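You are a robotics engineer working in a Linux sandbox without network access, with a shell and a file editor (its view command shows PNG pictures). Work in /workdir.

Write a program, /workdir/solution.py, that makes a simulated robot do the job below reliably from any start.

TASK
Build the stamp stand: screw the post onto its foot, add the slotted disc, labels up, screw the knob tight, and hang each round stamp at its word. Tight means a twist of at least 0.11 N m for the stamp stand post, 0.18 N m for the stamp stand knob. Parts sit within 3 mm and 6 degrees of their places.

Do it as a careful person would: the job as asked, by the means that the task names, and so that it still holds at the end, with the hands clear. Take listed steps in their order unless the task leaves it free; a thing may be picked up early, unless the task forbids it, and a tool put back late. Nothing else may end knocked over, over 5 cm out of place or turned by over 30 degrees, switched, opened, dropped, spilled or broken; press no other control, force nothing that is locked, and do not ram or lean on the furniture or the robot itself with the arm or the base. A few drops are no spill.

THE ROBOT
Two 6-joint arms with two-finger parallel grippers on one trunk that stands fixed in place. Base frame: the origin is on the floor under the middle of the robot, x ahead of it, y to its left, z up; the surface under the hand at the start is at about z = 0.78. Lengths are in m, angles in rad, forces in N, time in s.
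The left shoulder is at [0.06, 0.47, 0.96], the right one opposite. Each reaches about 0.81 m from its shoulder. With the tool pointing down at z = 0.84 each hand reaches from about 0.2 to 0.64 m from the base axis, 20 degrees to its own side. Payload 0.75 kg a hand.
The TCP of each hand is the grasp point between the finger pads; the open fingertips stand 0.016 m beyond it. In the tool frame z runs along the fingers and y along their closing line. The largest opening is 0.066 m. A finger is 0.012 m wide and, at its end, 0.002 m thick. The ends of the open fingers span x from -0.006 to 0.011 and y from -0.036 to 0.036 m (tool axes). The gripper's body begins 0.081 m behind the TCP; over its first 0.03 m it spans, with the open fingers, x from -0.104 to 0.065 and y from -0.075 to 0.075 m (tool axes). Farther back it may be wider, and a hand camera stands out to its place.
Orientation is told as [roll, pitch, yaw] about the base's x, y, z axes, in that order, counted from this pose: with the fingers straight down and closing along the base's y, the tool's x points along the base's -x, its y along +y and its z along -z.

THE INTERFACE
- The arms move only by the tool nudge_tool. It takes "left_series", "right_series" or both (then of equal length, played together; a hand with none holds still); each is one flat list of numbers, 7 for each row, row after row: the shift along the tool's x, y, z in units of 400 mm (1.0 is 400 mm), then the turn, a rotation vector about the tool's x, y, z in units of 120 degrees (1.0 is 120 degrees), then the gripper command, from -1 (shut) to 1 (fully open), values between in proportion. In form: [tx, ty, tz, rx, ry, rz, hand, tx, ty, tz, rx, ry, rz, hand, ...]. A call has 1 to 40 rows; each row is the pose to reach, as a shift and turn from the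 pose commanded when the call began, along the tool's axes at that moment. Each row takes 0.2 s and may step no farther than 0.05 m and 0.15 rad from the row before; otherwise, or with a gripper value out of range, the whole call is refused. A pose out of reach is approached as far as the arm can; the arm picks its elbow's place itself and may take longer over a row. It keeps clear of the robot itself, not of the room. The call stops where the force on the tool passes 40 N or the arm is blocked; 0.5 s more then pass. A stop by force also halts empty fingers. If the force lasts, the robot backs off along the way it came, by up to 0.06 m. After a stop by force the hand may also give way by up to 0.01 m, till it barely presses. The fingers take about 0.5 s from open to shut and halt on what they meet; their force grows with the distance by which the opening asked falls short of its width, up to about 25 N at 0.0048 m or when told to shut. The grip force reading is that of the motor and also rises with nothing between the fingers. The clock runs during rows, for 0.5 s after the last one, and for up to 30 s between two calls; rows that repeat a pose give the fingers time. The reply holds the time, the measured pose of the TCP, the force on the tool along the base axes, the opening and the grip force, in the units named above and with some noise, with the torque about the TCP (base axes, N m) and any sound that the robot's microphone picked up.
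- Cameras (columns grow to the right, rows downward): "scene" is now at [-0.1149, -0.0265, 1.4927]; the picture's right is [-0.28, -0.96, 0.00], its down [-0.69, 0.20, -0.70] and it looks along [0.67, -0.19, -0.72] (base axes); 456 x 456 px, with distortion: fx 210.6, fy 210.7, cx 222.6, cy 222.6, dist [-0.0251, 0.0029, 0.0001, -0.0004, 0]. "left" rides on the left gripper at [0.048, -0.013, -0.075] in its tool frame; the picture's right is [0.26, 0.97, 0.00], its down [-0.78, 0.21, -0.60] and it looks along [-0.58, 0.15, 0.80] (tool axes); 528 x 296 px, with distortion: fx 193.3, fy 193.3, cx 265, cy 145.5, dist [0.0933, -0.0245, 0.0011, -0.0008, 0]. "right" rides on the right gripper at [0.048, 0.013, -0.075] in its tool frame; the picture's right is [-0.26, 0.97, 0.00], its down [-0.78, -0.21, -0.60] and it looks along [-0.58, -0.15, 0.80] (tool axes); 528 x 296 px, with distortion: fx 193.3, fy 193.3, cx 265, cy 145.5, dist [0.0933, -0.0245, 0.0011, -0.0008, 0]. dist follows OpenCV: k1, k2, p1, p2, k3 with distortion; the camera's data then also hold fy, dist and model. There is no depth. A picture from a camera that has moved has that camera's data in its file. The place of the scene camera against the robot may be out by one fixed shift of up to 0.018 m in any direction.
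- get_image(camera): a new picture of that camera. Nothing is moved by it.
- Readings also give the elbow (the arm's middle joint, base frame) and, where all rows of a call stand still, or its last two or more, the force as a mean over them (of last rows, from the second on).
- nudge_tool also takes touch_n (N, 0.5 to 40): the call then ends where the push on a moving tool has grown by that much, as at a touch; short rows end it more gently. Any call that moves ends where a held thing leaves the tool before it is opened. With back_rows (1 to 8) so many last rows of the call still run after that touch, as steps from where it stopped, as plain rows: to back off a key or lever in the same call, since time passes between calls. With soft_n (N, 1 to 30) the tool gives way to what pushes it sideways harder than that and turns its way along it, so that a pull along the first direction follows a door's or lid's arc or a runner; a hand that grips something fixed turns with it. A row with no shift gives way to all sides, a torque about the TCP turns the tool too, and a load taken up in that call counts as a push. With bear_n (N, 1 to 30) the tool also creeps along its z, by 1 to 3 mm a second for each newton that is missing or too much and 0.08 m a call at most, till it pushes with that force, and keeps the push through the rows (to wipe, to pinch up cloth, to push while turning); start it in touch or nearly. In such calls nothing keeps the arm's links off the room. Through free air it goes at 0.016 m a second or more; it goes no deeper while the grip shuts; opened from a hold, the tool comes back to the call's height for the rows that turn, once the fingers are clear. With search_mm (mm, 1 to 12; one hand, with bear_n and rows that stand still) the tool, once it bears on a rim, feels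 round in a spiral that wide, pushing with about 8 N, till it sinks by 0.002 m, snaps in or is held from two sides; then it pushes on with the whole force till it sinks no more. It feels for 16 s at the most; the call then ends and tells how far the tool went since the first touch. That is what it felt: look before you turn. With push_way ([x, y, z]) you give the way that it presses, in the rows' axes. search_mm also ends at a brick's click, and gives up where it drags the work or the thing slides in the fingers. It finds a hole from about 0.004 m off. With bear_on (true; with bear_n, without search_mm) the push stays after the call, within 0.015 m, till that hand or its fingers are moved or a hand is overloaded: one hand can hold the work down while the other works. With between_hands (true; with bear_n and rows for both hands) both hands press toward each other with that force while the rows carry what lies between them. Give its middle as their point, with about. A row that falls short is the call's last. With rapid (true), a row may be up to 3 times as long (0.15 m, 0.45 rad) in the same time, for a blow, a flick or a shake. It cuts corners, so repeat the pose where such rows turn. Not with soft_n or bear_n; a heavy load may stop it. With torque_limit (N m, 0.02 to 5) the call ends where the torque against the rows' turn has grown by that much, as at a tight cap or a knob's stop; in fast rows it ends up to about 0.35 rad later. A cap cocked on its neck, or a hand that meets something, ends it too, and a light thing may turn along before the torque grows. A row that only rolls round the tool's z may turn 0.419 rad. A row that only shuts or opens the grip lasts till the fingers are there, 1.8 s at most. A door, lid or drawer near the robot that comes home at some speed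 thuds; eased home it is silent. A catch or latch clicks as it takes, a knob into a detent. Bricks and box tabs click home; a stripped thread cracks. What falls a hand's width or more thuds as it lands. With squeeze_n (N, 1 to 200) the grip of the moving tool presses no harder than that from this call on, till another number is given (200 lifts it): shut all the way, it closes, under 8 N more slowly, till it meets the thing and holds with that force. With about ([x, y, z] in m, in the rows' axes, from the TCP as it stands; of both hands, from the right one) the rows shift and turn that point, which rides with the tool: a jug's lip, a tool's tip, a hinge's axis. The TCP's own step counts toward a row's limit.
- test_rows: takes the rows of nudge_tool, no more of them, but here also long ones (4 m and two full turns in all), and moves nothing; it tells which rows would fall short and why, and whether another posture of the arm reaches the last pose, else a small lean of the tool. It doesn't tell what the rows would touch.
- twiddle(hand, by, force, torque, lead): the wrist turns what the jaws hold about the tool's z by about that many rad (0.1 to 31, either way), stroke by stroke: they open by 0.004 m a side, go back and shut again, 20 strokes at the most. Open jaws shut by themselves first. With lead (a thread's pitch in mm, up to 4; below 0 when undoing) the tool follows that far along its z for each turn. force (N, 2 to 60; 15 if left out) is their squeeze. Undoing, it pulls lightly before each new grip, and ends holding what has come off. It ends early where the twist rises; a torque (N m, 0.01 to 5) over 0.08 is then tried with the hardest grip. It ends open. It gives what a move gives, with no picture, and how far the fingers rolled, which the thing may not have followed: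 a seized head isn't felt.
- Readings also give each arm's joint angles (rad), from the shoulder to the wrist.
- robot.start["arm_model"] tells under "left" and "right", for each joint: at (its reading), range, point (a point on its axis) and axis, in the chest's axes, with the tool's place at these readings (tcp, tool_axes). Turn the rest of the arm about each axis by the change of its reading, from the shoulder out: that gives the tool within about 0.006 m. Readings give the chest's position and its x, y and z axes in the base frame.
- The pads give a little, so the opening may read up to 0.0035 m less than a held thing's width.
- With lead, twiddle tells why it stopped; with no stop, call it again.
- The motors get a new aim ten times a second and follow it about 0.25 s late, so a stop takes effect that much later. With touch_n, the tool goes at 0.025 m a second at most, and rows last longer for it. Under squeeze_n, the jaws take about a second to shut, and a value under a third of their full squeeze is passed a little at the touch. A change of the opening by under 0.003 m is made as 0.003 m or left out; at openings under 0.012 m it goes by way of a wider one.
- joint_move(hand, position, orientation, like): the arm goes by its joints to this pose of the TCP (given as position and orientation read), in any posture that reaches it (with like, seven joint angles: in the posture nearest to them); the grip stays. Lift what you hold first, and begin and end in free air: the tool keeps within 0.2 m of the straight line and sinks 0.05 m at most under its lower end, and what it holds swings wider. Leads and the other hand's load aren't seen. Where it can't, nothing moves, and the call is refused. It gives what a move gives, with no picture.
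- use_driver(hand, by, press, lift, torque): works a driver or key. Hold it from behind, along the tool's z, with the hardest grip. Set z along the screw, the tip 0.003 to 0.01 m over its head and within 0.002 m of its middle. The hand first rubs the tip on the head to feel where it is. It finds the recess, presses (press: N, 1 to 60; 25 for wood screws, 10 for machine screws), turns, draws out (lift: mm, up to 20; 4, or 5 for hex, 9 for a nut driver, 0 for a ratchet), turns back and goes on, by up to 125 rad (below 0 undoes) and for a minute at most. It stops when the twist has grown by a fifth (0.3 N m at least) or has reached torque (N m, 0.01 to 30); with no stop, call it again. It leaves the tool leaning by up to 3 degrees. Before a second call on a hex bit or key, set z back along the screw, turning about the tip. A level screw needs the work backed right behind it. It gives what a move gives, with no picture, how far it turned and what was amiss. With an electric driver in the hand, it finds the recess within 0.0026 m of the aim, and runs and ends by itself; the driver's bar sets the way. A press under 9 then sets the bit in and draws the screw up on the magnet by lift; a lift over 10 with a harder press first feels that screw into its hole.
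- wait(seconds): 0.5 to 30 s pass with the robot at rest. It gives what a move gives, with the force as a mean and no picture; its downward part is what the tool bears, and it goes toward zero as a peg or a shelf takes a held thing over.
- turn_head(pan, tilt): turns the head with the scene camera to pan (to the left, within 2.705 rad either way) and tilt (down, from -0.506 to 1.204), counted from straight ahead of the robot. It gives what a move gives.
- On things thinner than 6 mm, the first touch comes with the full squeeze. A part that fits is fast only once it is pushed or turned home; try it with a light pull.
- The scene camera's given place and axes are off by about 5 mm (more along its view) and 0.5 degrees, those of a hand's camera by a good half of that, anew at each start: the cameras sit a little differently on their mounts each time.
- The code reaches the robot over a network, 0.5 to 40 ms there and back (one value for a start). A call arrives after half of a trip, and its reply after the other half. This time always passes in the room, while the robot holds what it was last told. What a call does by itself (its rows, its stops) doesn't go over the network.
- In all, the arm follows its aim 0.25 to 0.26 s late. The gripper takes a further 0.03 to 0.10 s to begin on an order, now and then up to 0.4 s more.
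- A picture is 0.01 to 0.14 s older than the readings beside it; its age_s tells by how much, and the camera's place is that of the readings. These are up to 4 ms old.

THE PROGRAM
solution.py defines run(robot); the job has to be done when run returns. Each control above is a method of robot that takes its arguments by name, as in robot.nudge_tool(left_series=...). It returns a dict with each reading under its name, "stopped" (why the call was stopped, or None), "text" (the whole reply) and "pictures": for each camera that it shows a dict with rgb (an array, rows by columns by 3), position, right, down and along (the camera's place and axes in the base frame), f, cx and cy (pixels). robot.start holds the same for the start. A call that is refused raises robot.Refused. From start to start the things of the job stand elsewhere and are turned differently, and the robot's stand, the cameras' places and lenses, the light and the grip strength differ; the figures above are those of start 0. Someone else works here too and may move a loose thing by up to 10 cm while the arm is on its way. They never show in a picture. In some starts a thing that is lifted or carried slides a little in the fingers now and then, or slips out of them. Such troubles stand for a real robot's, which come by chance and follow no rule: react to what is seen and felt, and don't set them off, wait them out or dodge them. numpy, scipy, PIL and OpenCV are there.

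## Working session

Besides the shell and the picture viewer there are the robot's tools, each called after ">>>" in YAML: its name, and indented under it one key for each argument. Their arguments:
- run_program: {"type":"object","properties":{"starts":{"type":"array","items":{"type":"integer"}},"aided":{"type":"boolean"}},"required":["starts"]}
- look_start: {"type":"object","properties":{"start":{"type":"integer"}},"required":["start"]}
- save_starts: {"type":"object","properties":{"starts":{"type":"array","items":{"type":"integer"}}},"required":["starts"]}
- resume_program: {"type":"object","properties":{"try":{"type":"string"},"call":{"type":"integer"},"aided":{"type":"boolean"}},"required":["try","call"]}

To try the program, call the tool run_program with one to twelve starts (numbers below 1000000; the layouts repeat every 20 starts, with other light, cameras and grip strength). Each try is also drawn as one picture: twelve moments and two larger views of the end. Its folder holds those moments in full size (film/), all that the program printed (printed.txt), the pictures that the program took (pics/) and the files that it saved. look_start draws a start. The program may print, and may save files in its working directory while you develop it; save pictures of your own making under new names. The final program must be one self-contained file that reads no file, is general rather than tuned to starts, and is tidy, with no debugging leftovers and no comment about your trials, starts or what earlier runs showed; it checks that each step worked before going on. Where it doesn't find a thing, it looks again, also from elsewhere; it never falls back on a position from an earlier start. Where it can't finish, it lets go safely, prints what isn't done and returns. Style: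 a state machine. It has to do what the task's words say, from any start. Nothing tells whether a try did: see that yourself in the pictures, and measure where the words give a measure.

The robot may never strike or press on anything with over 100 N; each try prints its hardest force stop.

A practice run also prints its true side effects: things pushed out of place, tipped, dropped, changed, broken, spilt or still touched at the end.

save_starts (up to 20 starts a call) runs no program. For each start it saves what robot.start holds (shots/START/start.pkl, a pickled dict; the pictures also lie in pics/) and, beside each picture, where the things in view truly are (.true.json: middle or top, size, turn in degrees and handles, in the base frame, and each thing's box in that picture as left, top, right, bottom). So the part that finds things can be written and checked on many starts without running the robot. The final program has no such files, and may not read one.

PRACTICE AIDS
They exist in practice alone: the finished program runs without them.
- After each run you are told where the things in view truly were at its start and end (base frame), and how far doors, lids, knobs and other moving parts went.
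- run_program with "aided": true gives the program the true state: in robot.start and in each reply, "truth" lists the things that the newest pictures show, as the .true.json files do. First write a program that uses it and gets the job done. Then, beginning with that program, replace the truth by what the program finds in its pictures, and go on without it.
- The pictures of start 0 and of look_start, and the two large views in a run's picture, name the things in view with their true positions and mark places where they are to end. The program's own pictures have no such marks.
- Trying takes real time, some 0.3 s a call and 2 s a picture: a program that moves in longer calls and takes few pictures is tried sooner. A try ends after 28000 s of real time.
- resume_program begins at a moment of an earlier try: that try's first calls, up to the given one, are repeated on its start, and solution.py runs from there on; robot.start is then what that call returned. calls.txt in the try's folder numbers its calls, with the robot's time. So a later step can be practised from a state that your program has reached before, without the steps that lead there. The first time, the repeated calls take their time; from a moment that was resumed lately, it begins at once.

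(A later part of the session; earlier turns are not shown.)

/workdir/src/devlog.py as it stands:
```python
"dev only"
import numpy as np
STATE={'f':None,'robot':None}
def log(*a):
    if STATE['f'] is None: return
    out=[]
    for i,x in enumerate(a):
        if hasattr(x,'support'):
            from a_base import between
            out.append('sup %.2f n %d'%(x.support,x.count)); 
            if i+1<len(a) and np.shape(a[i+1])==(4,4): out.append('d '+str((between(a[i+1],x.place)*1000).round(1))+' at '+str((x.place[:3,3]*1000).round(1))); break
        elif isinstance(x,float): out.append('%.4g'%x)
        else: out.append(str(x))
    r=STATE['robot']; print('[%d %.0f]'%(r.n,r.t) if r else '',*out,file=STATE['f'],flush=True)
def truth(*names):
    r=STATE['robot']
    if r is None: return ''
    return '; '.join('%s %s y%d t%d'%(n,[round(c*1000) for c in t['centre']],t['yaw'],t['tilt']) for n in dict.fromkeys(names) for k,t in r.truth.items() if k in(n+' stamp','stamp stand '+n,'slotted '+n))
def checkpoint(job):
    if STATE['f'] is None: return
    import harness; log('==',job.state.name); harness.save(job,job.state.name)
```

```bash
cd /workdir; ls; wc -l src/*.py; cat src/a_base.py src/b_vision.py
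```

```text
dev
pics
runs
shots
solution.py
src
start0
tab.py
v
  182 src/a_base.py
  364 src/b_vision.py
  215 src/c_find.py
  218 src/d_arm.py
   21 src/devlog.py
  155 src/e_room.py
  193 src/f_bench.py
  242 src/g_job.py
 1590 total
"""Builds the stamp stand: post on the foot, slotted disc, knob, and ten stamps at their words.

The parts are found by colour and located by fitting their outlines to the hand cameras'
pictures. The same fits calibrate both arms. A state machine (class Job) does the steps.
"""
import enum
import itertools

import cv2
import numpy as np
from scipy.optimize import linear_sum_assignment

from devlog import log, truth, checkpoint  # BUILD

DESK_Z = 0.78
UP = np.array([0.0, 0.0, 1.0])


# ---------------------------------------------------------------- rigid motions

def rot(vector):
    """Rotation matrix of a rotation vector."""
    return cv2.Rodrigues(np.asarray(vector, float))[0]


def rot_y(angle):
    return rot([0, angle, 0])


def rot_z(angle):
    return rot([0, 0, angle])


def rotvec(R):
    """Rotation vector of a rotation matrix."""
    v = np.array([R[2, 1] - R[1, 2], R[0, 2] - R[2, 0], R[1, 0] - R[0, 1]]) / 2
    return v if np.trace(R) > 2.9999 else cv2.Rodrigues(np.ascontiguousarray(R))[0].ravel()


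def frame(R=None, p=(0, 0, 0)):
    M = np.eye(4)
    if R is not None:
        M[:3, :3] = R
    M[:3, 3] = p
    return M


def inverse(M):
    return frame(M[:3, :3].T, -M[:3, :3].T @ M[:3, 3])


def apply(M, points):
    return points @ M[:3, :3].T + M[:3, 3]


def nudge(x):
    """Frame of a shift x[:3] and a turn x[3:]."""
    return frame(rot(x[3:]), x[:3])


def between(A, B):
    """Shift and turn from frame A to frame B, along A's axes."""
    D = inverse(A) @ B
    return np.r_[D[:3, 3], rotvec(D[:3, :3])]


def shifted(M, by):
    return frame(M[:3, :3], M[:3, 3] + by)


def at_height(M, z):
    return frame(M[:3, :3], [M[0, 3], M[1, 3], z])


def unit(v):
    return v / (np.linalg.norm(v, axis=-1, keepdims=True) + 1e-12)


def wrap(angle):
    return (angle + np.pi) % (2 * np.pi) - np.pi


def turn_onto(a, b):
    """The least rotation that takes the direction a to the direction b."""
    axis = np.cross(a, b)
    return rot(unit(axis) * np.arctan2(np.linalg.norm(axis), a @ b))


def tilt_of(M):
    return np.arccos(np.clip(M[2, 2], -1, 1))


def yaw_of(M):
    return np.arctan2(M[1, 0], M[0, 0])


def apart(A, B):
    """Level distance between two frames."""
    return np.linalg.norm(A[:2, 3] - B[:2, 3])


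def standing(xy, z=DESK_Z, yaw=0.0):
    return frame(rot_z(yaw), [xy[0], xy[1], z])


def tool_pose(p, yaw, lean=0.0):
    """Fingers down, the hand's camera looking toward yaw, the fingertips leaning that way."""
    return frame(rot_z(yaw) @ rot_y(np.pi - lean), p)


def blend(A, B, share):
    return A @ nudge(between(A, B) * share)


# ---------------------------------------------------------------- arm geometry

class Linkage:
    """Waist, shoulder, elbow, forearm roll, wrist pitch and wrist roll of one arm."""
    UPPER_ARM = np.array([0.05955, 0.0, 0.3])
    FOREARM = 0.3
    HAND = 0.2
    AXES = (2, 1, 1, 2, 1, 2)
    LOW = np.array([-3.0, -1.7, 0.16, -2.9, 0.15, -2.95])
    HIGH = np.array([3.0, 1.17, 3.0, 2.9, 2.14, 2.95])

    def __init__(self, shoulder):
        self.base = frame(None, shoulder)

    def chain(self, q):
        """The tool's frame, and each joint's axis and a point on it."""
        links = (0 * UP, self.UPPER_ARM, self.FOREARM * UP, 0 * UP, 0 * UP, self.HAND * UP)
        R, p, axes, points = self.base[:3, :3], self.base[:3, 3], [], []
        for angle, axis, link in zip(q, self.AXES, links):
            axes.append(R[:, axis])
            points.append(p)
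            R = R @ (rot_y(angle) if axis == 1 else rot_z(angle))
            p = p + R @ link
        return frame(R, p), np.array(axes), np.array(points)

    def pose(self, q):
        return self.chain(q)[0]

    def angles(self, M):
        """Joint angles for a tool frame, the elbow up; the arm is stretched if that is too far."""
        M = inverse(self.base) @ M
        w = M[:3, 3] - self.HAND * M[:3, 2]
        upper, bend = np.linalg.norm(self.UPPER_ARM), np.arctan2(*self.UPPER_ARM[::2])
        cos = (w @ w - upper ** 2 - self.FOREARM ** 2) / (2 * upper * self.FOREARM)
        elbow = np.arccos(np.clip(cos, -1, 1))
        shoulder = np.arctan2(np.hypot(w[0], w[1]), w[2]) - np.arctan2(
            self.FOREARM * np.sin(elbow), upper + self.FOREARM * np.cos(elbow))
        waist = np.arctan2(w[1], w[0])
        W = (rot_z(waist) @ rot_y(shoulder + elbow)).T @ M[:3, :3]
        return np.array([waist, shoulder - bend, elbow + bend, np.arctan2(W[1, 2], W[0, 2]),
                         np.arccos(np.clip(W[2, 2], -1, 1)), np.arctan2(W[2, 1], -W[2, 0])])

    def within_limits(self, q):
        return bool(np.all(q > self.LOW) and np.all(q < self.HIGH))

    def overreach(self, M, reach):
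        """The level shift toward the shoulder that brings the wrist within this reach."""
        wrist = M[:3, 3] - self.HAND * M[:3, 2] - self.base[:3, 3]
        level = np.linalg.norm(wrist[:2])
        excess = level - np.sqrt(max(reach ** 2 - wrist[2] ** 2, 0))
        return -max(excess, 0) * np.r_[wrist[:2] / level, 0]

    def gravity(self, q):
        """The torque of the arm's own weight on each joint."""
        tool, axes, points = self.chain(q)
        masses = ((0.8, (points[1] + points[2]) / 2, 2), (0.8, (points[2] + points[4]) / 2, 4),
                  (0.75, apply(tool, np.array([-0.01, 0, -0.11])), 6))
        return sum((np.cross(middle - points, -9.81 * mass * UP) * axes).sum(1) * (np.arange(6) < borne_by)
                   for mass, middle, borne_by in masses)

    def heading(self, p):
        return np.arctan2(p[1] - self.base[1, 3], p[0] - self.base[0, 3])


def read_pose(reply, side):
    roll, pitch, yaw = reply[side + "_orientation"]
    R = rot_z(yaw) @ rot_y(pitch) @ rot([roll, 0, 0]) @ rot_y(np.pi)
    return frame(R, reply[side + "_position"])
from a_base import *  # BUILD
# ---------------------------------------------------------------- pictures

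WOOD = np.array([0.92, 0.69, 0.45])
# Hue (degrees), saturation and brightness of each material, in light that shows the desk as WOOD.
PAINTS = {
    "void": ((-14, 11), (0.28, 2), (0.3, 9)),
    "rush": ((13, 28), (0.3, 2), (1.12, 9)),
    "due": ((43, 62), (0.4, 2), (0.3, 9)),
    "posted": ((95, 160), (0.15, 2), (0.2, 9)),
    "sent": ((165, 197), (0.25, 2), (0.2, 9)),
    "copy": ((210, 238), (0.3, 2), (0.2, 9)),
    "audit": ((248, 292), (0.22, 2), (0.2, 9)),
    "draft": ((305, 348), (0.14, 0.6), (0.7, 9)),
    "final": (None, (-1, 0.2), (1.02, 9)),
    "credit": (None, (-1, 0.27), (-1, 0.98)),
    "black": (None, (-1, 0.27), (-1, 0.85)),
    "steel": (None, (-1, 0.27), (0.3, 9)),
    "plate": (None, (-1, 0.18), (0.65, 9)),
    "finger": (None, (-1, 2), (-1, 0.42)),
    "wood": ((24, 39), (0.2, 0.75), (0.45, 9)),
}
WORDS = tuple(PAINTS)[:10]


def window(x, limits, soft):
    return np.clip(np.minimum(x - limits[0], limits[1] - x) / soft + 0.5, 0, 1)


class View:
    """One picture of a hand's camera, with the arm's state when it was taken."""

    def __init__(self, picture, arm):
        self.arm, self.angles, self.opening = arm, arm.angles.copy(), arm.opening
        self.rgb = picture["rgb"].astype(np.float32)
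        self.size = np.array(self.rgb.shape[1::-1])
        self.focal = np.array([picture["f"], picture.get("fy", picture["f"])])
        self.centre = np.array([picture["cx"], picture["cy"]])
        self.lens = np.array(picture.get("dist", np.zeros(5)), float)
        self.maps = {}
        self.mask_fingers()
        self.balance()

    @property
    def camera(self):
        return self.arm.pose_at(self.angles) @ self.arm.mount

    def pixels(self, points):
        """Where points given in the camera's frame show in the picture."""
        depth = np.maximum(points[..., 2], 1e-3)
        x, y = points[..., 0] / depth, points[..., 1] / depth
        k1, k2, p1, p2, k3 = self.lens
        r2 = np.minimum(x * x + y * y, 3.5)
        gain = 1 + r2 * (k1 + r2 * (k2 + r2 * k3))
        bent = (x * gain + 2 * p1 * x * y + p2 * (r2 + 2 * x * x),
                y * gain + 2 * p2 * x * y + p1 * (r2 + 2 * y * y))
        return np.clip(np.stack(bent, -1), -9, 9) * self.focal + self.centre

    def project(self, points):
        return self.pixels(apply(inverse(self.camera), points))

    @staticmethod
    def sample(image, uv, method=cv2.INTER_LINEAR):
        grid = uv.reshape(-1, uv.shape[-2], 2).astype(np.float32)
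        values = cv2.remap(image, grid, None, method, borderMode=cv2.BORDER_CONSTANT)
        return values.reshape(uv.shape[:-1] + image.shape[2:])

    def mask_fingers(self):
        """self.clear is 1 where the picture shows the room and not the hand."""
        self.clear = np.zeros(self.rgb.shape[:2], np.float32)
        self.clear[2:-2, 2:-2] = 1
        self.inside = self.clear.copy()
        self.clear[int(0.8 * self.size[1]):] = 0
        for corners in Fingers(self.opening).blocks():
            self.hide(apply(inverse(self.arm.mount), corners))

    def hide(self, points):
        """Masks the convex body with these points, given in the camera's frame."""
        hull = cv2.convexHull(np.round(self.pixels(points)).astype(np.int32))
        cv2.fillConvexPoly(self.clear, hull, 0)
        cv2.polylines(self.clear, [hull], True, 0, 5)

    def hide_part(self, name, place):
        for points in hoops(name):
            self.hide(apply(inverse(self.camera) @ place, points))

    def balance(self):
        """Takes the colour of the light from the desk's wood, or from the last picture of it."""
        hue, saturation, value = cv2.split(cv2.cvtColor(self.rgb, cv2.COLOR_RGB2HSV))
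        wooden = (abs(hue - 31) < 9) & (saturation > 0.35) & (value > 60) & (self.clear > 0)
        if wooden.sum() > 4000 or self.arm.light is None and wooden.any():
            self.arm.light = np.median(self.rgb[wooden], axis=0) / WOOD
        light = self.arm.light if self.arm.light is not None else np.full(3, 200.0)
        self.colours = cv2.GaussianBlur(self.rgb / light.astype(np.float32), (0, 0), 0.6)
        self.hsv = cv2.split(cv2.cvtColor(self.colours, cv2.COLOR_RGB2HSV))

    def likeness(self, paint):
        """How much each pixel looks like the material, from 0 to 1."""
        if paint not in self.maps:
            hues, saturations, values = PAINTS[paint]
            like = window(self.hsv[1], saturations, 0.12) * window(self.hsv[2], values, 0.2)
            if hues:
                middle, half = (hues[0] + hues[1]) / 2, (hues[1] - hues[0]) / 2
                like *= window((self.hsv[0] - middle + 180) % 360 - 180, (-half, half), half / 2)
            self.maps[paint] = like.astype(np.float32)
        return self.maps[paint]


# ---------------------------------------------------------------- shapes

class Edges:
    """Points on a shape's edges, each with the edge's way, the way into the part and its paint."""

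    def __init__(self):
        self.rows, self.paints = [], []

    def add(self, points, along, inward, paint=None, keep=slice(None)):
        rows = np.hstack(np.broadcast_arrays(points, along, inward))[keep]
        self.rows.append(rows)
        self.paints += [paint or ""] * len(rows)

    def line(self, a, b, count, inward, paint=None):
        a, b = np.asarray(a, float), np.asarray(b, float)
        shares = (np.arange(count)[:, None] + 0.5) / count
        self.add(a + (b - a) * shares, unit(b - a), np.asarray(inward, float), paint)

    def arrays(self):
        rows = np.vstack(self.rows)
        return rows[:, :3], rows[:, 3:6], rows[:, 6:], np.array(self.paints)


def spokes(angles):
    """Radial and tangential directions at these angles."""
    cos, sin = np.cos(angles), np.sin(angles)
    return np.stack([cos, sin, 0 * cos], -1), np.stack([-sin, cos, 0 * cos], -1)


def seen_past(points, eye, radius, bottom, top):
    """True where the line of sight misses an upright cylinder about the origin."""
    ray = eye - points
    rise = np.where(abs(ray[:, 2]) < 1e-9, 1e-9, ray[:, 2])
    a, b = (bottom - points[:, 2]) / rise, (top - points[:, 2]) / rise
    first, last = np.clip(np.minimum(a, b), 0, 1), np.clip(np.maximum(a, b), 0, 1)
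    nearest = -(points[:, :2] * ray[:, :2]).sum(1) / ((ray[:, :2] ** 2).sum(1) + 1e-12)
    passing = points[:, :2] + np.clip(nearest, first, last)[:, None] * ray[:, :2]
    return (last <= first) | (np.linalg.norm(passing, axis=1) > radius)


class Turned:
    """A stack of cylinders: radius, bottom, top, edge rounding (mm), paint, outlines that show."""

    def __init__(self, *pieces):
        self.pieces = [(*(np.array(piece[:4]) / 1000), *piece[4:]) for piece in pieces]
        self.radius = max(piece[0] for piece in self.pieces)
        self.height = max(piece[2] for piece in self.pieces)
        self.solids = [piece[:3] for piece in self.pieces]

    def edges(self, eye):
        found = Edges()
        distance, bearing = np.hypot(eye[0], eye[1]), np.arctan2(eye[1], eye[0])
        for piece in self.pieces:
            radius, bottom, top, rounding, paint, outlines = piece
            own = Edges()
            count = int(np.clip(radius * 2600, 12, 90))
            out, along = spokes(np.arange(count) * 2 * np.pi / count)
            facing = out @ eye > radius
            for name, z, end in (("top", top, 1), ("bottom", bottom, -1)):
                core = out * (radius - rounding) + UP * (z - end * rounding)
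                normal = unit(np.cross(along, eye - core))
                normal *= np.sign((normal * (out + end * UP)).sum(1))[:, None]
                shows = facing != (end * (eye[2] - z) > 0)
                own.add(core + rounding * normal, along, -normal, paint, shows & (name in outlines))
            if "side" in outlines and distance > 1.5 * radius:
                for out in spokes(bearing + np.arccos(radius / distance) * np.array([-1, 1]))[0]:
                    own.line(out * radius + UP * (bottom + rounding), out * radius + UP * (top - rounding),
                             int(np.clip((top - bottom) * 300, 2, 16)), -out, paint)
            points, along, inward, _ = own.arrays()
            shows = np.ones(len(points), bool)
            for other in self.pieces:
                if other is not piece:
                    shows &= seen_past(points, eye, other[0] + 0.0004, other[1] + 0.0004, other[2] - 0.0004)
            found.add(points, along, inward, paint, shows)
        return found.arrays()


class Disc:
    """The slotted disc; its x axis runs along a label and that label's slot."""
    radius, height = 0.084, 0.02
    PLATE, LIP, HUB, HOLE = 0.0042, 0.0056, 0.013, 0.00425
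    LABEL = (0.02415, 0.0561, 0.00595)
    SLOT = (0.06205, 0.077, 0.00555)
    solids = [(radius, 0.0, LIP), (HUB, 0.0, height)]

    def edges(self, eye):
        found = Edges()
        (near, far, wide), (end, mouth, half) = self.LABEL, self.SLOT
        level = UP * self.PLATE
        for k in range(10):
            x, y = spokes(k * np.pi / 5)
            for side in (-1, 1):
                found.line(level + (near + 0.002) * x + side * wide * y,
                           level + (far - 0.002) * x + side * wide * y, 4, side * y, "plate")
                if side * eye @ y > half:
                    found.line(level + (end + 0.002) * x + side * half * y,
                               level + mouth * x + side * half * y, 4, side * y, "plate")
            found.line(level + far * x - 0.004 * y, level + far * x + 0.004 * y, 2, x, "plate")
            found.line(level + near * x - 0.004 * y, level + near * x + 0.004 * y, 2, -x)
            if eye @ x < end:
                found.line(level + end * x - 0.0035 * y, level + end * x + 0.0035 * y, 2, -x, "plate")
            out, along = spokes((k + 0.5) * np.pi / 5 + np.array([-0.15, -0.07, 0.07, 0.15]))
            found.add(out * self.radius + UP * self.LIP, along, -out, "plate", out @ eye < 0.07)
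        points, along, inward, paints = found.arrays()
        shows = seen_past(points, eye, 0.016, 0, 0.04)
        return points[shows], along[shows], inward[shows], paints[shows]


class Fingers:
    """The two fingers, in the tool's frame."""
    TIP = 0.016

    def __init__(self, opening):
        self.half = opening / 2

    def corner(self, side, near, outer, back):
        x = 0.0083 + 0.2 * back if near else -0.0015 - 0.357 * back
        y = 0.002 + 0.438 * back if outer else 0.099 * back
        return np.array([x, side * (self.half + y), self.TIP - back])

    def blocks(self):
        return [np.array([self.corner(side, near, outer, back) for near in (0, 1) for outer in (0, 1)
                          for back in (0, 0.02, 0.04, 0.055, 0.068)]) for side in (-1, 1)]

    def edges(self, eye):
        found = Edges()
        for side in (-1, 1):
            found.line(self.corner(side, 1, 1, 0.003), self.corner(side, 1, 1, 0.036), 12, [-1, 0, 0], "finger")
            if side * eye[1] < self.half - 0.005:
                found.line(self.corner(side, 0, 0, 0.003), self.corner(side, 0, 0, 0.036), 12, [0, side, 0], "finger")
                a, b = self.corner(side, 0, 0, 0), self.corner(side, 1, 0, 0)
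                found.line(0.85 * a + 0.15 * b, 0.15 * a + 0.85 * b, 6, [0, side, 0], "finger")
        return found.arrays()


def stamp_shape(word):
    return Turned((13.5, 1.4, 16.4, 0.6, None, "top side bottom"), (4.2, 16.4, 51, 0, None, "side"),
                  (10.6, 51, 69.4, 0.7, word, "top side bottom"))


SHAPES = {word: stamp_shape(word) for word in WORDS}
SHAPES["foot"] = Turned((55.6, 0, 13.8, 2.8, "black", "top side bottom"), (14.8, 13.8, 22.5, 0.3, None, "top"),
                        (3.6, 22.5, 34.3, 0.7, None, "top side"))
SHAPES["post"] = Turned((9.9, 0, 84, 0.3, None, "top side bottom"), (3.9, 84, 116, 2.3, "steel", "top side"))
SHAPES["knob"] = Turned((15, 0, 18, 1, "black", "top side bottom"))
SHAPES["disc"] = Disc()


def hoops(name, spacing=1.0):
    """Points on rings round each cylinder of a part."""
    out = spokes(np.arange(16) * np.pi / 8)[0]
    return [np.vstack([radius * out + z * UP for z in np.linspace(bottom, top, int((top - bottom) / spacing) + 2)])
            for radius, bottom, top in SHAPES[name].solids]


# ---------------------------------------------------------------- fitting a shape to a picture

class Sight:
    """A shape fitted to one picture: its frame in the camera's, and how well that is known."""

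    def __init__(self, view, shape, guess, spread, reach=6):
        """guess is the shape's frame in the camera's, spread its uncertainty along its own axes,
        and reach how many pixels it may be off."""
        self.view, self.shape, self.pose = view, shape, guess
        self.count, self.support = 0, 0.0
        self.weight, self.pull = np.zeros((6, 6)), np.zeros(6)
        self.mask = view.inside if isinstance(shape, Fingers) else view.clear
        prior = np.diag(1 / np.asarray(spread, float) ** 2)
        if not self.trace():
            return
        residual = self.normals @ self.best_shift(reach)
        self.measure(self.uv + residual[:, None] * self.normals, np.ones(len(residual)), 3.0)
        self.improve(guess, prior)
        for span in (3.0, 2.0, 1.5):
            if not self.trace():
                return
            targets, strength = self.match(span)
            for tolerance in (span / 2, span / 3, span / 4):
                self.measure(targets, strength, tolerance)
                self.improve(guess, prior)
        self.measure(targets, strength, 0.4)
        self.hits = strength * (abs(self.misses) < 0.8)
        self.count, self.support = len(strength), self.hits.mean()

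    @property
    def place(self):
        return self.view.camera @ self.pose

    def trace(self):
        """Projects the edges that show; the normals point into the part."""
        points, along, inward, paints = self.shape.edges(inverse(self.pose)[:3, 3])
        if len(points) < 8:
            return False
        uv, ahead, within = (self.view.pixels(apply(self.pose, points + step * 1e-4)) for step in (0, along, inward))
        normals = unit((ahead - uv)[:, ::-1] * [1, -1])
        normals *= np.where(((within - uv) * normals).sum(1) < 0, -1, 1)[:, None]
        shows = (self.view.sample(self.mask, uv) > 0.99) & (apply(self.pose, points)[:, 2] > 0.02)
        self.points, self.uv, self.normals, self.paints = points[shows], uv[shows], normals[shows], paints[shows]
        self.shown = shows.mean()
        return shows.sum() >= 8

    def paint_share(self, uv):
        """How well the colour just inside each place uv[point, trial] suits its edge."""
        share = np.ones(uv.shape[:2], np.float32)
        for paint in set(self.paints) - {""}:
            rows = self.paints == paint
            inner = uv[rows] + 2.0 * self.normals[rows, None]
            share[rows] = self.view.sample(self.view.likeness(paint), inner)
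        return share

    def contrast(self, uv, gap, method=cv2.INTER_LINEAR):
        across = gap * self.normals[:, None]
        a, b = (self.view.sample(self.view.colours, uv + side * across, method) for side in (-1, 1))
        return a - b

    def best_shift(self, reach):
        steps = np.arange(-int(reach), int(reach) + 1.0)
        shifts = np.stack(np.meshgrid(steps, steps), -1).reshape(-1, 2)
        uv = self.uv[:, None] + shifts
        strength = np.sqrt(np.minimum(np.linalg.norm(self.contrast(uv, 1.0), axis=2), 0.4))
        score = (strength * (0.3 + self.paint_share(uv))).mean(0)
        return shifts[np.argmax(score * (1 - 0.1 * (shifts ** 2).sum(1) / reach ** 2))]

    def match(self, span):
        """The nearest clear edge across each point, and whether there is one."""
        steps = np.arange(-span - 0.5, span + 0.51, 0.5)
        uv = self.uv[:, None] + steps[:, None] * self.normals[:, None]
        along = (self.normals[:, ::-1] * [1, -1])[:, None]
        change = sum(self.contrast(uv + side * along, 0.5, cv2.INTER_CUBIC) for side in (-0.8, 0, 0.8)) / 3
        change = np.linalg.norm(change, axis=2)
        before, peak, after = change[:, :-2], change[:, 1:-1], change[:, 2:]
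        offsets = steps[1:-1] + 0.25 * np.clip((before - after) / np.minimum(before - 2 * peak + after, -1e-9), -2, 2)
        share = self.paint_share(uv[:, 1:-1])
        score = np.sqrt(peak) * (0.3 + share) * np.exp(-(offsets / span) ** 2)
        score *= (peak >= before) & (peak > after) & (peak > 0.015)
        best = (np.arange(len(score)), score.argmax(1))
        strength = (score[best] > 0) * np.minimum(peak[best] / 0.05, 1) * (0.5 + 0.5 * share[best])
        return self.uv + offsets[best][:, None] * self.normals, strength

    def measure(self, targets, strength, tolerance):
        """The misfit's curvature and slope; blur may move all edges in or out alike."""
        seen = apply(self.pose, self.points)
        uv = self.view.pixels(seen)
        self.misses = ((uv - targets) * self.normals).sum(1)
        slope = np.stack([((self.view.pixels(seen + 1e-5 * axis) - uv) * self.normals).sum(1) / 1e-5
                          for axis in self.pose[:3, :3].T], 1)
        J = np.hstack([slope, np.cross(self.points, slope), np.ones((len(uv), 1))])
        w = strength / (tolerance ** 2 + self.misses ** 2)
        H, g = J.T @ (J * w[:, None]), J.T @ (w * self.misses)
        blur = H[:6, 6] / (H[6, 6] + 1 / 0.2 ** 2)
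        self.weight, self.pull = H[:6, :6] - np.outer(blur, H[6, :6]), g[:6] - blur * g[6]

    def improve(self, guess, prior):
        step = np.linalg.solve(self.weight + prior, self.pull + prior @ between(guess, self.pose))
        self.pose = self.pose @ nudge(-step)
        self.pull = self.pull - self.weight @ step
```

```bash
cd /workdir; cat src/c_find.py src/d_arm.py
```

```text
from b_vision import *  # BUILD
# ---------------------------------------------------------------- calibration

ROUGH = [0.015, 0.015, 0.012, 0.05, 0.05, 0.1]       # spreads of a standing part, arm not calibrated
UPRIGHT = [0.006, 0.006, 0.0004, 0.003, 0.003, 0.1]  # the same, arm calibrated


class Calibration:
    """Joint offsets, arm bases and camera mounts that make all sights of standing parts agree."""
    ARM_SPREAD = np.array([0.025] * 6 + [0.006] * 3 + [0.005, 0.005, 0.001] + [0.004] * 3 + [0.005] * 3)
    PART_SPREAD = np.array([1, 1, 1e-5, 1e-5, 1e-5, 1])

    def __init__(self, arms):
        self.arms = arms
        self.places = {}
        self.records = []

    def add(self, key, sight):
        """key names a part that has not moved between its sights; None stands for the fingers."""
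        if key is not None and key not in self.places:
            self.places[key] = standing(sight.place[:2, 3], yaw=yaw_of(sight.place))
        slack = 0.0005 if key is None else 0.0002 + 0.0015 * np.linalg.norm(sight.pose[:3, 3])
        soften = np.linalg.inv(np.eye(6) + sight.weight * np.array([slack] * 3 + [0.002] * 3) ** 2)
        weight = soften @ sight.weight
        values, vectors = np.linalg.eigh((weight + weight.T) / 2)
        scale = np.sqrt(np.maximum(values, 0) + 1.0)
        self.records.append((key, sight.view.arm, sight.view.angles, sight.pose,
                             scale[:, None] * vectors.T, vectors.T @ soften @ sight.pull / scale))

    def forget_parts(self):
        self.places = {}
        self.records = [record for record in self.records if record[0] is None]

    def solve(self, tolerances=(1000, 200, 40, 12, 12, 12)):
        size = len(self.ARM_SPREAD)
        first = {arm: size * k for k, arm in enumerate(self.arms)}
        first.update({key: size * len(self.arms) + 6 * k for k, key in enumerate(self.places)})
        prior = 1 / np.r_[np.tile(self.ARM_SPREAD, len(self.arms)), np.tile(self.PART_SPREAD, len(self.places))] ** 2
        for tolerance in tolerances:
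            H = np.diag(prior)
            g = prior * np.r_[np.concatenate([arm.errors for arm in self.arms]), np.zeros(6 * len(self.places))]
            for key, arm, angles, pose, scale, rest in self.records:
                misfit, J = self.linearise(key, arm, angles, pose)
                columns = first[arm] + np.arange(size)
                if key is not None:
                    J, columns = np.hstack([J, np.eye(6)]), np.r_[columns, first[key] + np.arange(6)]
                error, J = scale @ misfit + rest, scale @ J
                w = 1 / (1 + error @ error / tolerance)
                H[np.ix_(columns, columns)] += w * J.T @ J
                g[columns] += w * J.T @ error
            step = -np.linalg.solve(H, g)
            for arm in self.arms:
                arm.set_errors(arm.errors + step[first[arm]:][:size])
            for key in self.places:
                self.places[key] = self.places[key] @ nudge(step[first[key]:][:6] * [1, 1, 0, 0, 0, 1])

    def linearise(self, key, arm, angles, pose):
        """How far the predicted frame lies from the fitted one, and its slope by the arm's errors."""
        tool, axes, points = arm.linkage.chain(angles + arm.offsets)
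        camera = tool @ arm.mount
        place = tool if key is None else self.places[key]
        motions = [np.hstack([np.cross(axes, place[:3, 3] - points), axes])]
        for M in (arm.linkage.base, camera):
            own = M[:3, :3].T
            motions += [np.hstack([own, 0 * own]), np.hstack([np.cross(own, place[:3, 3] - M[:3, 3]), own])]
        motions = np.vstack(motions)
        if key is None:
            motions[:12] = 0
        J = -np.hstack([motions[:, :3] @ place[:3, :3], motions[:, 3:] @ place[:3, :3]]).T
        return between(pose, inverse(camera) @ place), J


# ---------------------------------------------------------------- finding parts

class Plan:
    """A level grid over the desk, onto which pictures are laid out."""
    CELL = 0.002

    def __init__(self, low=(0.16, -0.74), high=(0.66, 0.36)):
        self.low = np.array(low)
        x, y = (np.arange(a, b, self.CELL) for a, b in zip(low, high))
        self.xy = np.stack(np.meshgrid(x, y, indexing="ij"), -1)
        self.laid = {}

    def cell(self, xy):
        return tuple(np.clip(np.round((xy - self.low) / self.CELL).astype(int), 0, np.array(self.xy.shape[:2]) - 1))

    def lay(self, view, paint, z):
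        """The paint's likeness at this height, and where the view shows that place from above."""
        if (view, z) not in self.laid:
            eye = view.camera[:3, 3]
            uv = view.project(np.dstack([self.xy, np.full(self.xy.shape[:2], z)])).astype(np.float32)
            steep = np.linalg.norm(self.xy - eye[:2], axis=2) < 1.15 * (eye[2] - z)
            self.laid[view, z] = uv, view.sample(view.clear, uv) * steep
        uv, shown = self.laid[view, z]
        return view.sample(view.likeness(paint), uv) * shown, shown

    def ring(self, image, inner, outer):
        reach = int(np.ceil(outer / self.CELL))
        radius = np.hypot(*np.mgrid[-reach:reach + 1, -reach:reach + 1]) * self.CELL
        kernel = ((radius >= inner) & (radius <= outer)).astype(np.float32)
        return cv2.filter2D(image, -1, kernel / kernel.sum(), borderType=cv2.BORDER_CONSTANT)

    def patches(self, view, paint, z, radius):
        """How much each place looks like a round patch of the paint, and whether it shows."""
        like, shown = self.lay(view, paint, z)
        bands = ((0.25 * radius, 0.92 * radius), (1.1 * radius + 0.002, 1.2 * radius + 0.005))
        cover = [self.ring(shown, *band) for band in bands]
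        inside, around = (self.ring(like, *band) / np.maximum(share, 0.3) for band, share in zip(bands, cover))
        shows = (cover[0] > (0.6 if radius > 0.03 else 0.9)) & (cover[1] > 0.4)
        return np.maximum(inside - around, 0) * shows, shows

    def near(self, xy, radius):
        return np.linalg.norm(self.xy - xy, axis=2) < radius


# The round face by which each part is found: its paint, height and radius.
FACES = {"disc": ("plate", 0.004, 0.084), "foot": ("black", 0.01, 0.056),
         **{word: (word, 0.069, 0.011) for word in WORDS},
         "post": ("steel", 0.084, 0.01), "knob": ("black", 0.018, 0.015)}


def slot_angle(view, place):
    """The turn of a disc lying about at this place, up to the slots' spacing."""
    angles = np.arange(180) * np.pi / 90
    points = np.linspace(0.03, 0.078, 13)[:, None, None] * spokes(angles)[0] + UP * Disc.PLATE
    uv = view.project(points + place[:3, 3])
    plate, shown = view.sample(view.likeness("plate"), uv), view.sample(view.clear, uv)
    gaps = (np.average(plate, weights=shown + 1e-9) - plate) * shown
    return np.angle((gaps * np.exp(10j * angles)).sum()) / 10


def sight_of(view, name, place, spread, reach=0.005):
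    """Fits a part that is expected within reach (m) of this place."""
    guess = inverse(view.camera) @ place
    pixels = view.focal[0] * reach / max(np.linalg.norm(guess[:3, 3] + guess[:3, 2] * SHAPES[name].height), 0.05)
    return Sight(view, SHAPES[name], guess, spread, np.clip(pixels, 2, 14))


def find(name, views, plan, taken=(), slack=0.004, base=DESK_Z):
    """The best place for a standing part: its merit (0 to 1), its place and its sights.

    taken lists circles (middle, radius) where it is not; slack is how far the views may disagree."""
    paint, height, radius = FACES[name]
    maps = [plan.patches(view, paint, base + height, radius) for view in views]
    size = 2 * int(slack / plan.CELL) + 1
    votes = sum(cv2.blur(cv2.dilate(score, np.ones((size, size))), (size, size)) * shows for score, shows in maps)
    votes = votes / (sum(shows * 1.0 for _, shows in maps) + 0.5)
    for middle, extent in taken:
        votes[plan.near(middle, extent)] = 0
    best = (0.0, None, [])
    for _ in range(4):
        peak = np.unravel_index(votes.argmax(), votes.shape)
        if votes[peak] < max(0.1, 0.5 * best[0]):
            break
        around = plan.near(plan.xy[peak], 1.5 * slack + 0.002)
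        merits, sights = [], []
        for view, (score, shows) in zip(views, maps):
            if shows[peak]:
                cell = np.unravel_index((score * around).argmax(), score.shape)
                place = standing(plan.xy[cell], base)
                if name == "disc":
                    place = standing(plan.xy[cell], base, slot_angle(view, place))
                sight = None
                if score[cell] > 0.1:
                    sight = sight_of(view, name, place, ROUGH if slack > 0.01 else UPRIGHT, 0.004 + radius / 12)
                merits.append(sight.support * min(1.0, 0.3 + score[cell]) if sight else 0.0)
                if sight and sight.support > 0.4:
                    sights.append(sight)
        merit = sum(merits) / (len(merits) + 0.3)
        if sights and merit > best[0]:
            middle = np.median([sight.place[:2, 3] for sight in sights], axis=0)
            lead = max(sights, key=lambda sight: sight.support * sight.count).place
            best = (merit, standing(middle, base, yaw_of(lead)), sights)
        votes[plan.near(plan.xy[peak], radius + slack + 0.01)] = 0
    return best


def find_all(names, views, slack=0.004, known=None):
    """The place and the sights of each of these parts that shows, apart from the known parts."""
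    plan, found = Plan(), {}
    taken = [(place[:2, 3], SHAPES[name].radius + 0.008) for name, place in (known or {}).items()]
    for name in names:
        merit, place, sights = find(name, views, plan, taken, slack)
        log("find", name, round(merit, 2), len(sights))  # BUILD
        if merit > 0.4:
            if name == "disc":
                align_slots(sights, place)
            found[name] = place, sights
            taken.append((place[:2, 3], SHAPES[name].radius + 0.008))
    return found


def label_colours(sights):
    """How much each of the disc's ten labels looks like each word's paint."""
    likeness, weight = np.zeros((10, len(WORDS))), np.full((10, 1), 1e-6)
    near, far, wide = Disc.LABEL
    x, y = np.meshgrid(np.linspace(near + 0.002, far - 0.002, 12), np.linspace(0.0015 - wide, wide - 0.0015, 5))
    patch = np.stack([x.ravel(), y.ravel(), np.full(x.size, Disc.PLATE)], 1)
    for sight in sights:
        view = sight.view
        uv = view.pixels(apply(sight.pose, np.array([patch @ rot_z(k * np.pi / 5).T for k in range(10)])))
        shown = view.sample(view.clear, uv) / np.linalg.norm(sight.pose[:3, 3]) ** 2
        likeness += np.stack([(view.sample(view.likeness(word), uv) * shown).sum(1) for word in WORDS], 1)
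        weight += shown.sum(1)[:, None]
    return likeness / weight


def align_slots(sights, place):
    """Numbers the slots of each sight of the disc as they are numbered at this place."""
    for sight in sights:
        turn = rot_z(np.round(between(sight.place, place)[5] / (np.pi / 5)) * np.pi / 5)
        change = np.kron(np.eye(2), turn)
        sight.pose = sight.pose @ frame(turn)
        sight.weight, sight.pull = change.T @ sight.weight @ change, change.T @ sight.pull
from c_find import *  # BUILD
# ---------------------------------------------------------------- moving an arm

FULL_OPENING = 0.066
FAST, SLOW = 0.17, 0.05  # m/s


class Trouble(Exception):
    """A step did not go as planned."""


class Arm:
    """One arm. Poses given to it are true ones; it allows for its errors, sag and friction."""
    ROW_TIME = 0.2
    EASY_REACH, FULL_REACH = 0.585, 0.593  # from the shoulder to the wrist
    # A joint rests off its aim by its sag, and trails it by its friction: rad, and rad per N m of weight.
    SAG = np.array([[0, 7, 6.6, 0, 0, 0], [0, 2.2, 0, 22, 5, 0]]) / 1000
    FRICTION = np.array([[2, 6.5, 7.3, 0.8, 1.5, 2], [0, 2.1, 0, 0, 0, 0]]) / 1000
    LEVERS = np.array([0.45, 0.45, 0.35, 0.2, 0.2, 0.07])      # m at the work per rad

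    def __init__(self, robot, side):
        self.robot, self.side = robot, side
        shoulder = [0.06, 0.47 if side == "left" else -0.47, 0.96]
        self.nominal, self.linkage = Linkage(shoulder), Linkage(shoulder)
        picture = robot.start["pictures"][side]
        u, _, v = np.linalg.svd(np.array([picture["right"], picture["down"], picture["along"]]).T)
        self.given_mount = inverse(read_pose(robot.start, side)) @ frame(u @ v, picture["position"])
        self.set_errors(np.zeros(18))
        self.light = None
        self.held, self.hold = None, None  # the part in the fingers and its frame in the tool's
        self.aimed_opening = FULL_OPENING
        self.lag = {-1: np.zeros(6), 1: np.zeros(6)}  # learnt rest of each joint's error, by its way
        self.read(robot.start)
        self.lose_track()

    def set_errors(self, errors):
        self.errors, self.offsets = errors, errors[:6]
        self.linkage.base = self.nominal.base @ nudge(errors[6:12])
        self.mount = self.given_mount @ nudge(errors[12:])

    def read(self, reply):
        """Takes the joint angles that best suit both the joints' and the tool's readings."""
        self.reply = reply
        mirror = -1 if self.side == "left" else 1
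        angles = np.delete(reply[self.side + "_joint angles"], 2) * [mirror, 1, 1, mirror, 1, mirror]
        tool, axes, points = self.nominal.chain(angles)
        measured = read_pose(reply, self.side)
        J = np.vstack([np.cross(axes, tool[:3, 3] - points).T / 0.0001, axes.T / 0.001, np.eye(6) / 0.0005])
        error = np.r_[(measured - tool)[:3, 3] / 0.0001, rotvec(measured[:3, :3] @ tool[:3, :3].T) / 0.001, np.zeros(6)]
        self.angles = angles + np.linalg.lstsq(J, error, rcond=None)[0]
        self.opening = reply[self.side + "_opening"]

    def pose_at(self, angles):
        return self.linkage.pose(angles + self.offsets)

    def angles_for(self, pose):
        return self.linkage.angles(pose) - self.offsets

    @property
    def pose(self):
        return self.pose_at(self.angles)

    def reaches(self, pose):
        return self.bends_to(pose) and not self.linkage.overreach(pose, self.EASY_REACH).any()

    def bends_to(self, pose):
        return self.linkage.within_limits(self.angles_for(pose))

    def drawn_in(self, pose):
        return shifted(pose, self.linkage.overreach(pose, self.FULL_REACH))

    def view_pose(self, target, yaw, lean, distance):
        """A pose that shows the target just above the fingertips, leaning more where the reach asks it."""
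        heading = self.linkage.heading(target)
        eye_to_target = self.mount[:3, 3] + distance * unit(np.array([-0.23, 0, 1]))
        for extra in np.radians(np.arange(0, 51, 5)):
            R = rot(-extra * spokes(heading)[1]) @ tool_pose(target, yaw, lean)[:3, :3]
            pose = frame(R, target - R @ eye_to_target)
            if self.reaches(pose):
                return pose
        return None

    def look(self):
        return View(self.robot.get_image(camera=self.side)["pictures"][self.side], self)

    def aim(self, angles, ways):
        """The command that brings the joints to these angles, each moving its way (-1, 0 or 1)."""
        weight = self.nominal.gravity(angles)
        lag = (self.lag[1] * (1 + ways) + self.lag[-1] * (1 - ways)) / 2
        sag, friction = self.SAG[0] + self.SAG[1] * weight, self.FRICTION[0] + self.FRICTION[1] * abs(weight)
        return self.nominal.pose(angles - sag - lag + ways * friction)

    def lose_track(self):
        """After a call that moved the robot's aim by itself, that aim is only roughly known."""
        self.command, self.tracking = self.aim(self.angles, np.zeros(6)), False

    def regain_track(self):
        """Gives the robot an absolute aim again; to be called in free air."""
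        if not self.tracking:
            self.command = self.aim(self.angles, np.zeros(6))
            R = self.command[:3, :3] @ rot_y(np.pi)
            turn = [np.arctan2(R[2, 1], R[2, 2]), -np.arcsin(R[2, 0]), np.arctan2(R[1, 0], R[0, 0])]
            self.read(self.robot.joint_move(hand=self.side, position=self.command[:3, 3].tolist(),
                                            orientation=[float(a) for a in turn],
                                            like=list(self.reply[self.side + "_joint angles"])))
            self.tracking = True

    def send(self, commands, **options):
        """Plays commanded poses as rows; returns why the robot stopped, or None."""
        rows, last = [], self.command
        for command in commands:
            step = between(last, command)
            count = int(max(np.linalg.norm(step[:3]) / 0.049, np.linalg.norm(step[3:]) / 0.147)) + 1
            rows += [blend(last, command, (k + 1) / count) for k in range(count)]
            last = command
        return self.play(rows, **options)

    def play(self, rows, **options):
        grip = float(np.clip(2 * self.aimed_opening / FULL_OPENING - 1, -1, 1))
        units = np.array([0.4] * 3 + [np.radians(120)] * 3)
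        for start in range(0, len(rows), 40):
            part = rows[start:start + 40]
            series = [float(x) for row in part for x in (*between(self.command, row) / units, grip)]
            self.read(self.robot.nudge_tool(**{self.side + "_series": series}, **options))
            self.command = part[-1]
            if self.reply["stopped"] or "bear_n" in options:
                self.lose_track()
                break
        return self.reply["stopped"]

    def leg(self, start, end, speed):
        """Poses along a straight leg, eased at its ends; the wrist rolls the way that it can."""
        def split(M):
            tilt = turn_onto(-UP, M[:3, 2])
            yaw = yaw_of(tilt.T @ M[:3, :3] @ rot_y(np.pi))
            heading = self.linkage.heading(M[:3, 3])
            return np.r_[M[:3, 3], rotvec(tilt), heading + wrap(yaw - heading)]
        a, b = split(start), split(end)
        seconds = max(np.linalg.norm((b - a)[:3]) / speed, np.linalg.norm((b - a)[3:]) / (3.2 * speed))
        count = int(np.ceil(seconds / self.ROW_TIME + 0.7))
        t = np.arange(1, count + 1) / count
        shares = t - 0.35 * np.sin(2 * np.pi * t) / (2 * np.pi)
        return [self.drawn_in(frame(rot(x[3:6]) @ rot_z(x[6]) @ rot_y(np.pi), x[:3]))
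                for x in a + shares[:, None] * (b - a)]

    def follow(self, poses, free=True, **options):
        """Takes the tool through these poses, one a row; in free air it learns from the result."""
        commands, ways, last = [], np.zeros(6), self.angles
        for pose in poses:
            angles = self.angles_for(pose)
            ways = np.where(abs(angles - last) * self.LEVERS > 0.00012, np.sign(angles - last), ways)
            commands.append(self.aim(angles, ways))
            last = angles
        resting = self.aim(last, ways * [1, 0, 0, 1, 1, 1])
        stopped = self.send(commands + [commands[-1], resting], **options)
        if free and self.tracking:
            gain = 0.6 if len(poses) < 8 else 0.25
            for way, lag in self.lag.items():
                lag += gain * np.clip(self.angles - last, -0.004, 0.004) * (ways == way)
        return stopped

    def move(self, *poses, speed=FAST, free=True, **options):
        path, start = [], self.pose
        for pose in poses:
            path += self.leg(start, pose, speed)
            start = pose
        stopped = self.follow(path, free, **options)
        if stopped:
            raise Trouble(f"the {self.side} arm stopped: {stopped}")

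    def miss(self, pose):
        error = between(pose, self.pose)
        return max(np.linalg.norm(error[:3]), 0.08 * np.linalg.norm(error[3:]))

    def settle(self, pose, tolerance=0.0006):
        """Corrects the tool's pose in free air until it is this close."""
        for _ in range(5):
            if self.miss(pose) < tolerance:
                break
            self.move(pose, speed=SLOW)

    def glide(self, start, end, tolerance):
        """Runs from start to end, again until it arrives this close to that line."""
        way = unit((end - start)[:3, 3])
        for attempt in range(4):
            if attempt or self.miss(start) > 0.004:
                self.move(start, speed=SLOW)
            for share in (0.55, 1.0):
                self.move(blend(start, end, share), speed=SLOW)
            if np.linalg.norm(np.cross(way, (self.pose - end)[:3, 3])) < tolerance * (1 + attempt / 4):
                break
        log("glide", attempt, (self.pose - end)[:3, 3] * 1000)  # BUILD

    def set_opening(self, opening, **options):
        self.aimed_opening = opening
        return self.send([self.command], **options)

    def roll(self, angle, step=0.41, **options):
        """Rolls the tool about its own axis, by step rad a row at most; returns why it stopped."""
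        count = int(abs(angle) / step) + 1
        return self.play([self.command @ frame(rot_z(angle * (k + 1) / count)) for k in range(count)], **options)

    def back_off(self, distance):
        """Draws the tool straight back, also where the robot's aim is only roughly known."""
        goal = shifted(self.pose, -distance * self.pose[:3, 2])
        if self.tracking:
            self.move(goal, speed=SLOW * 1.5)
        else:
            step = self.drawn_in(goal)[:3, 3] - self.pose[:3, 3]
            self.send([shifted(self.command, step * share) for share in (0.15, 0.4, 0.7, 1, 1)])

    def twist(self, readings=1):
        """The mean torque (N m) with which the hand turns its work clockwise."""
        moments = [self.reply[self.side + "_moment"][2]]
        while len(moments) < readings:
            self.read(self.robot.wait(seconds=0.5))
            moments.append(self.reply[self.side + "_moment"][2])
        return np.mean(moments)
```

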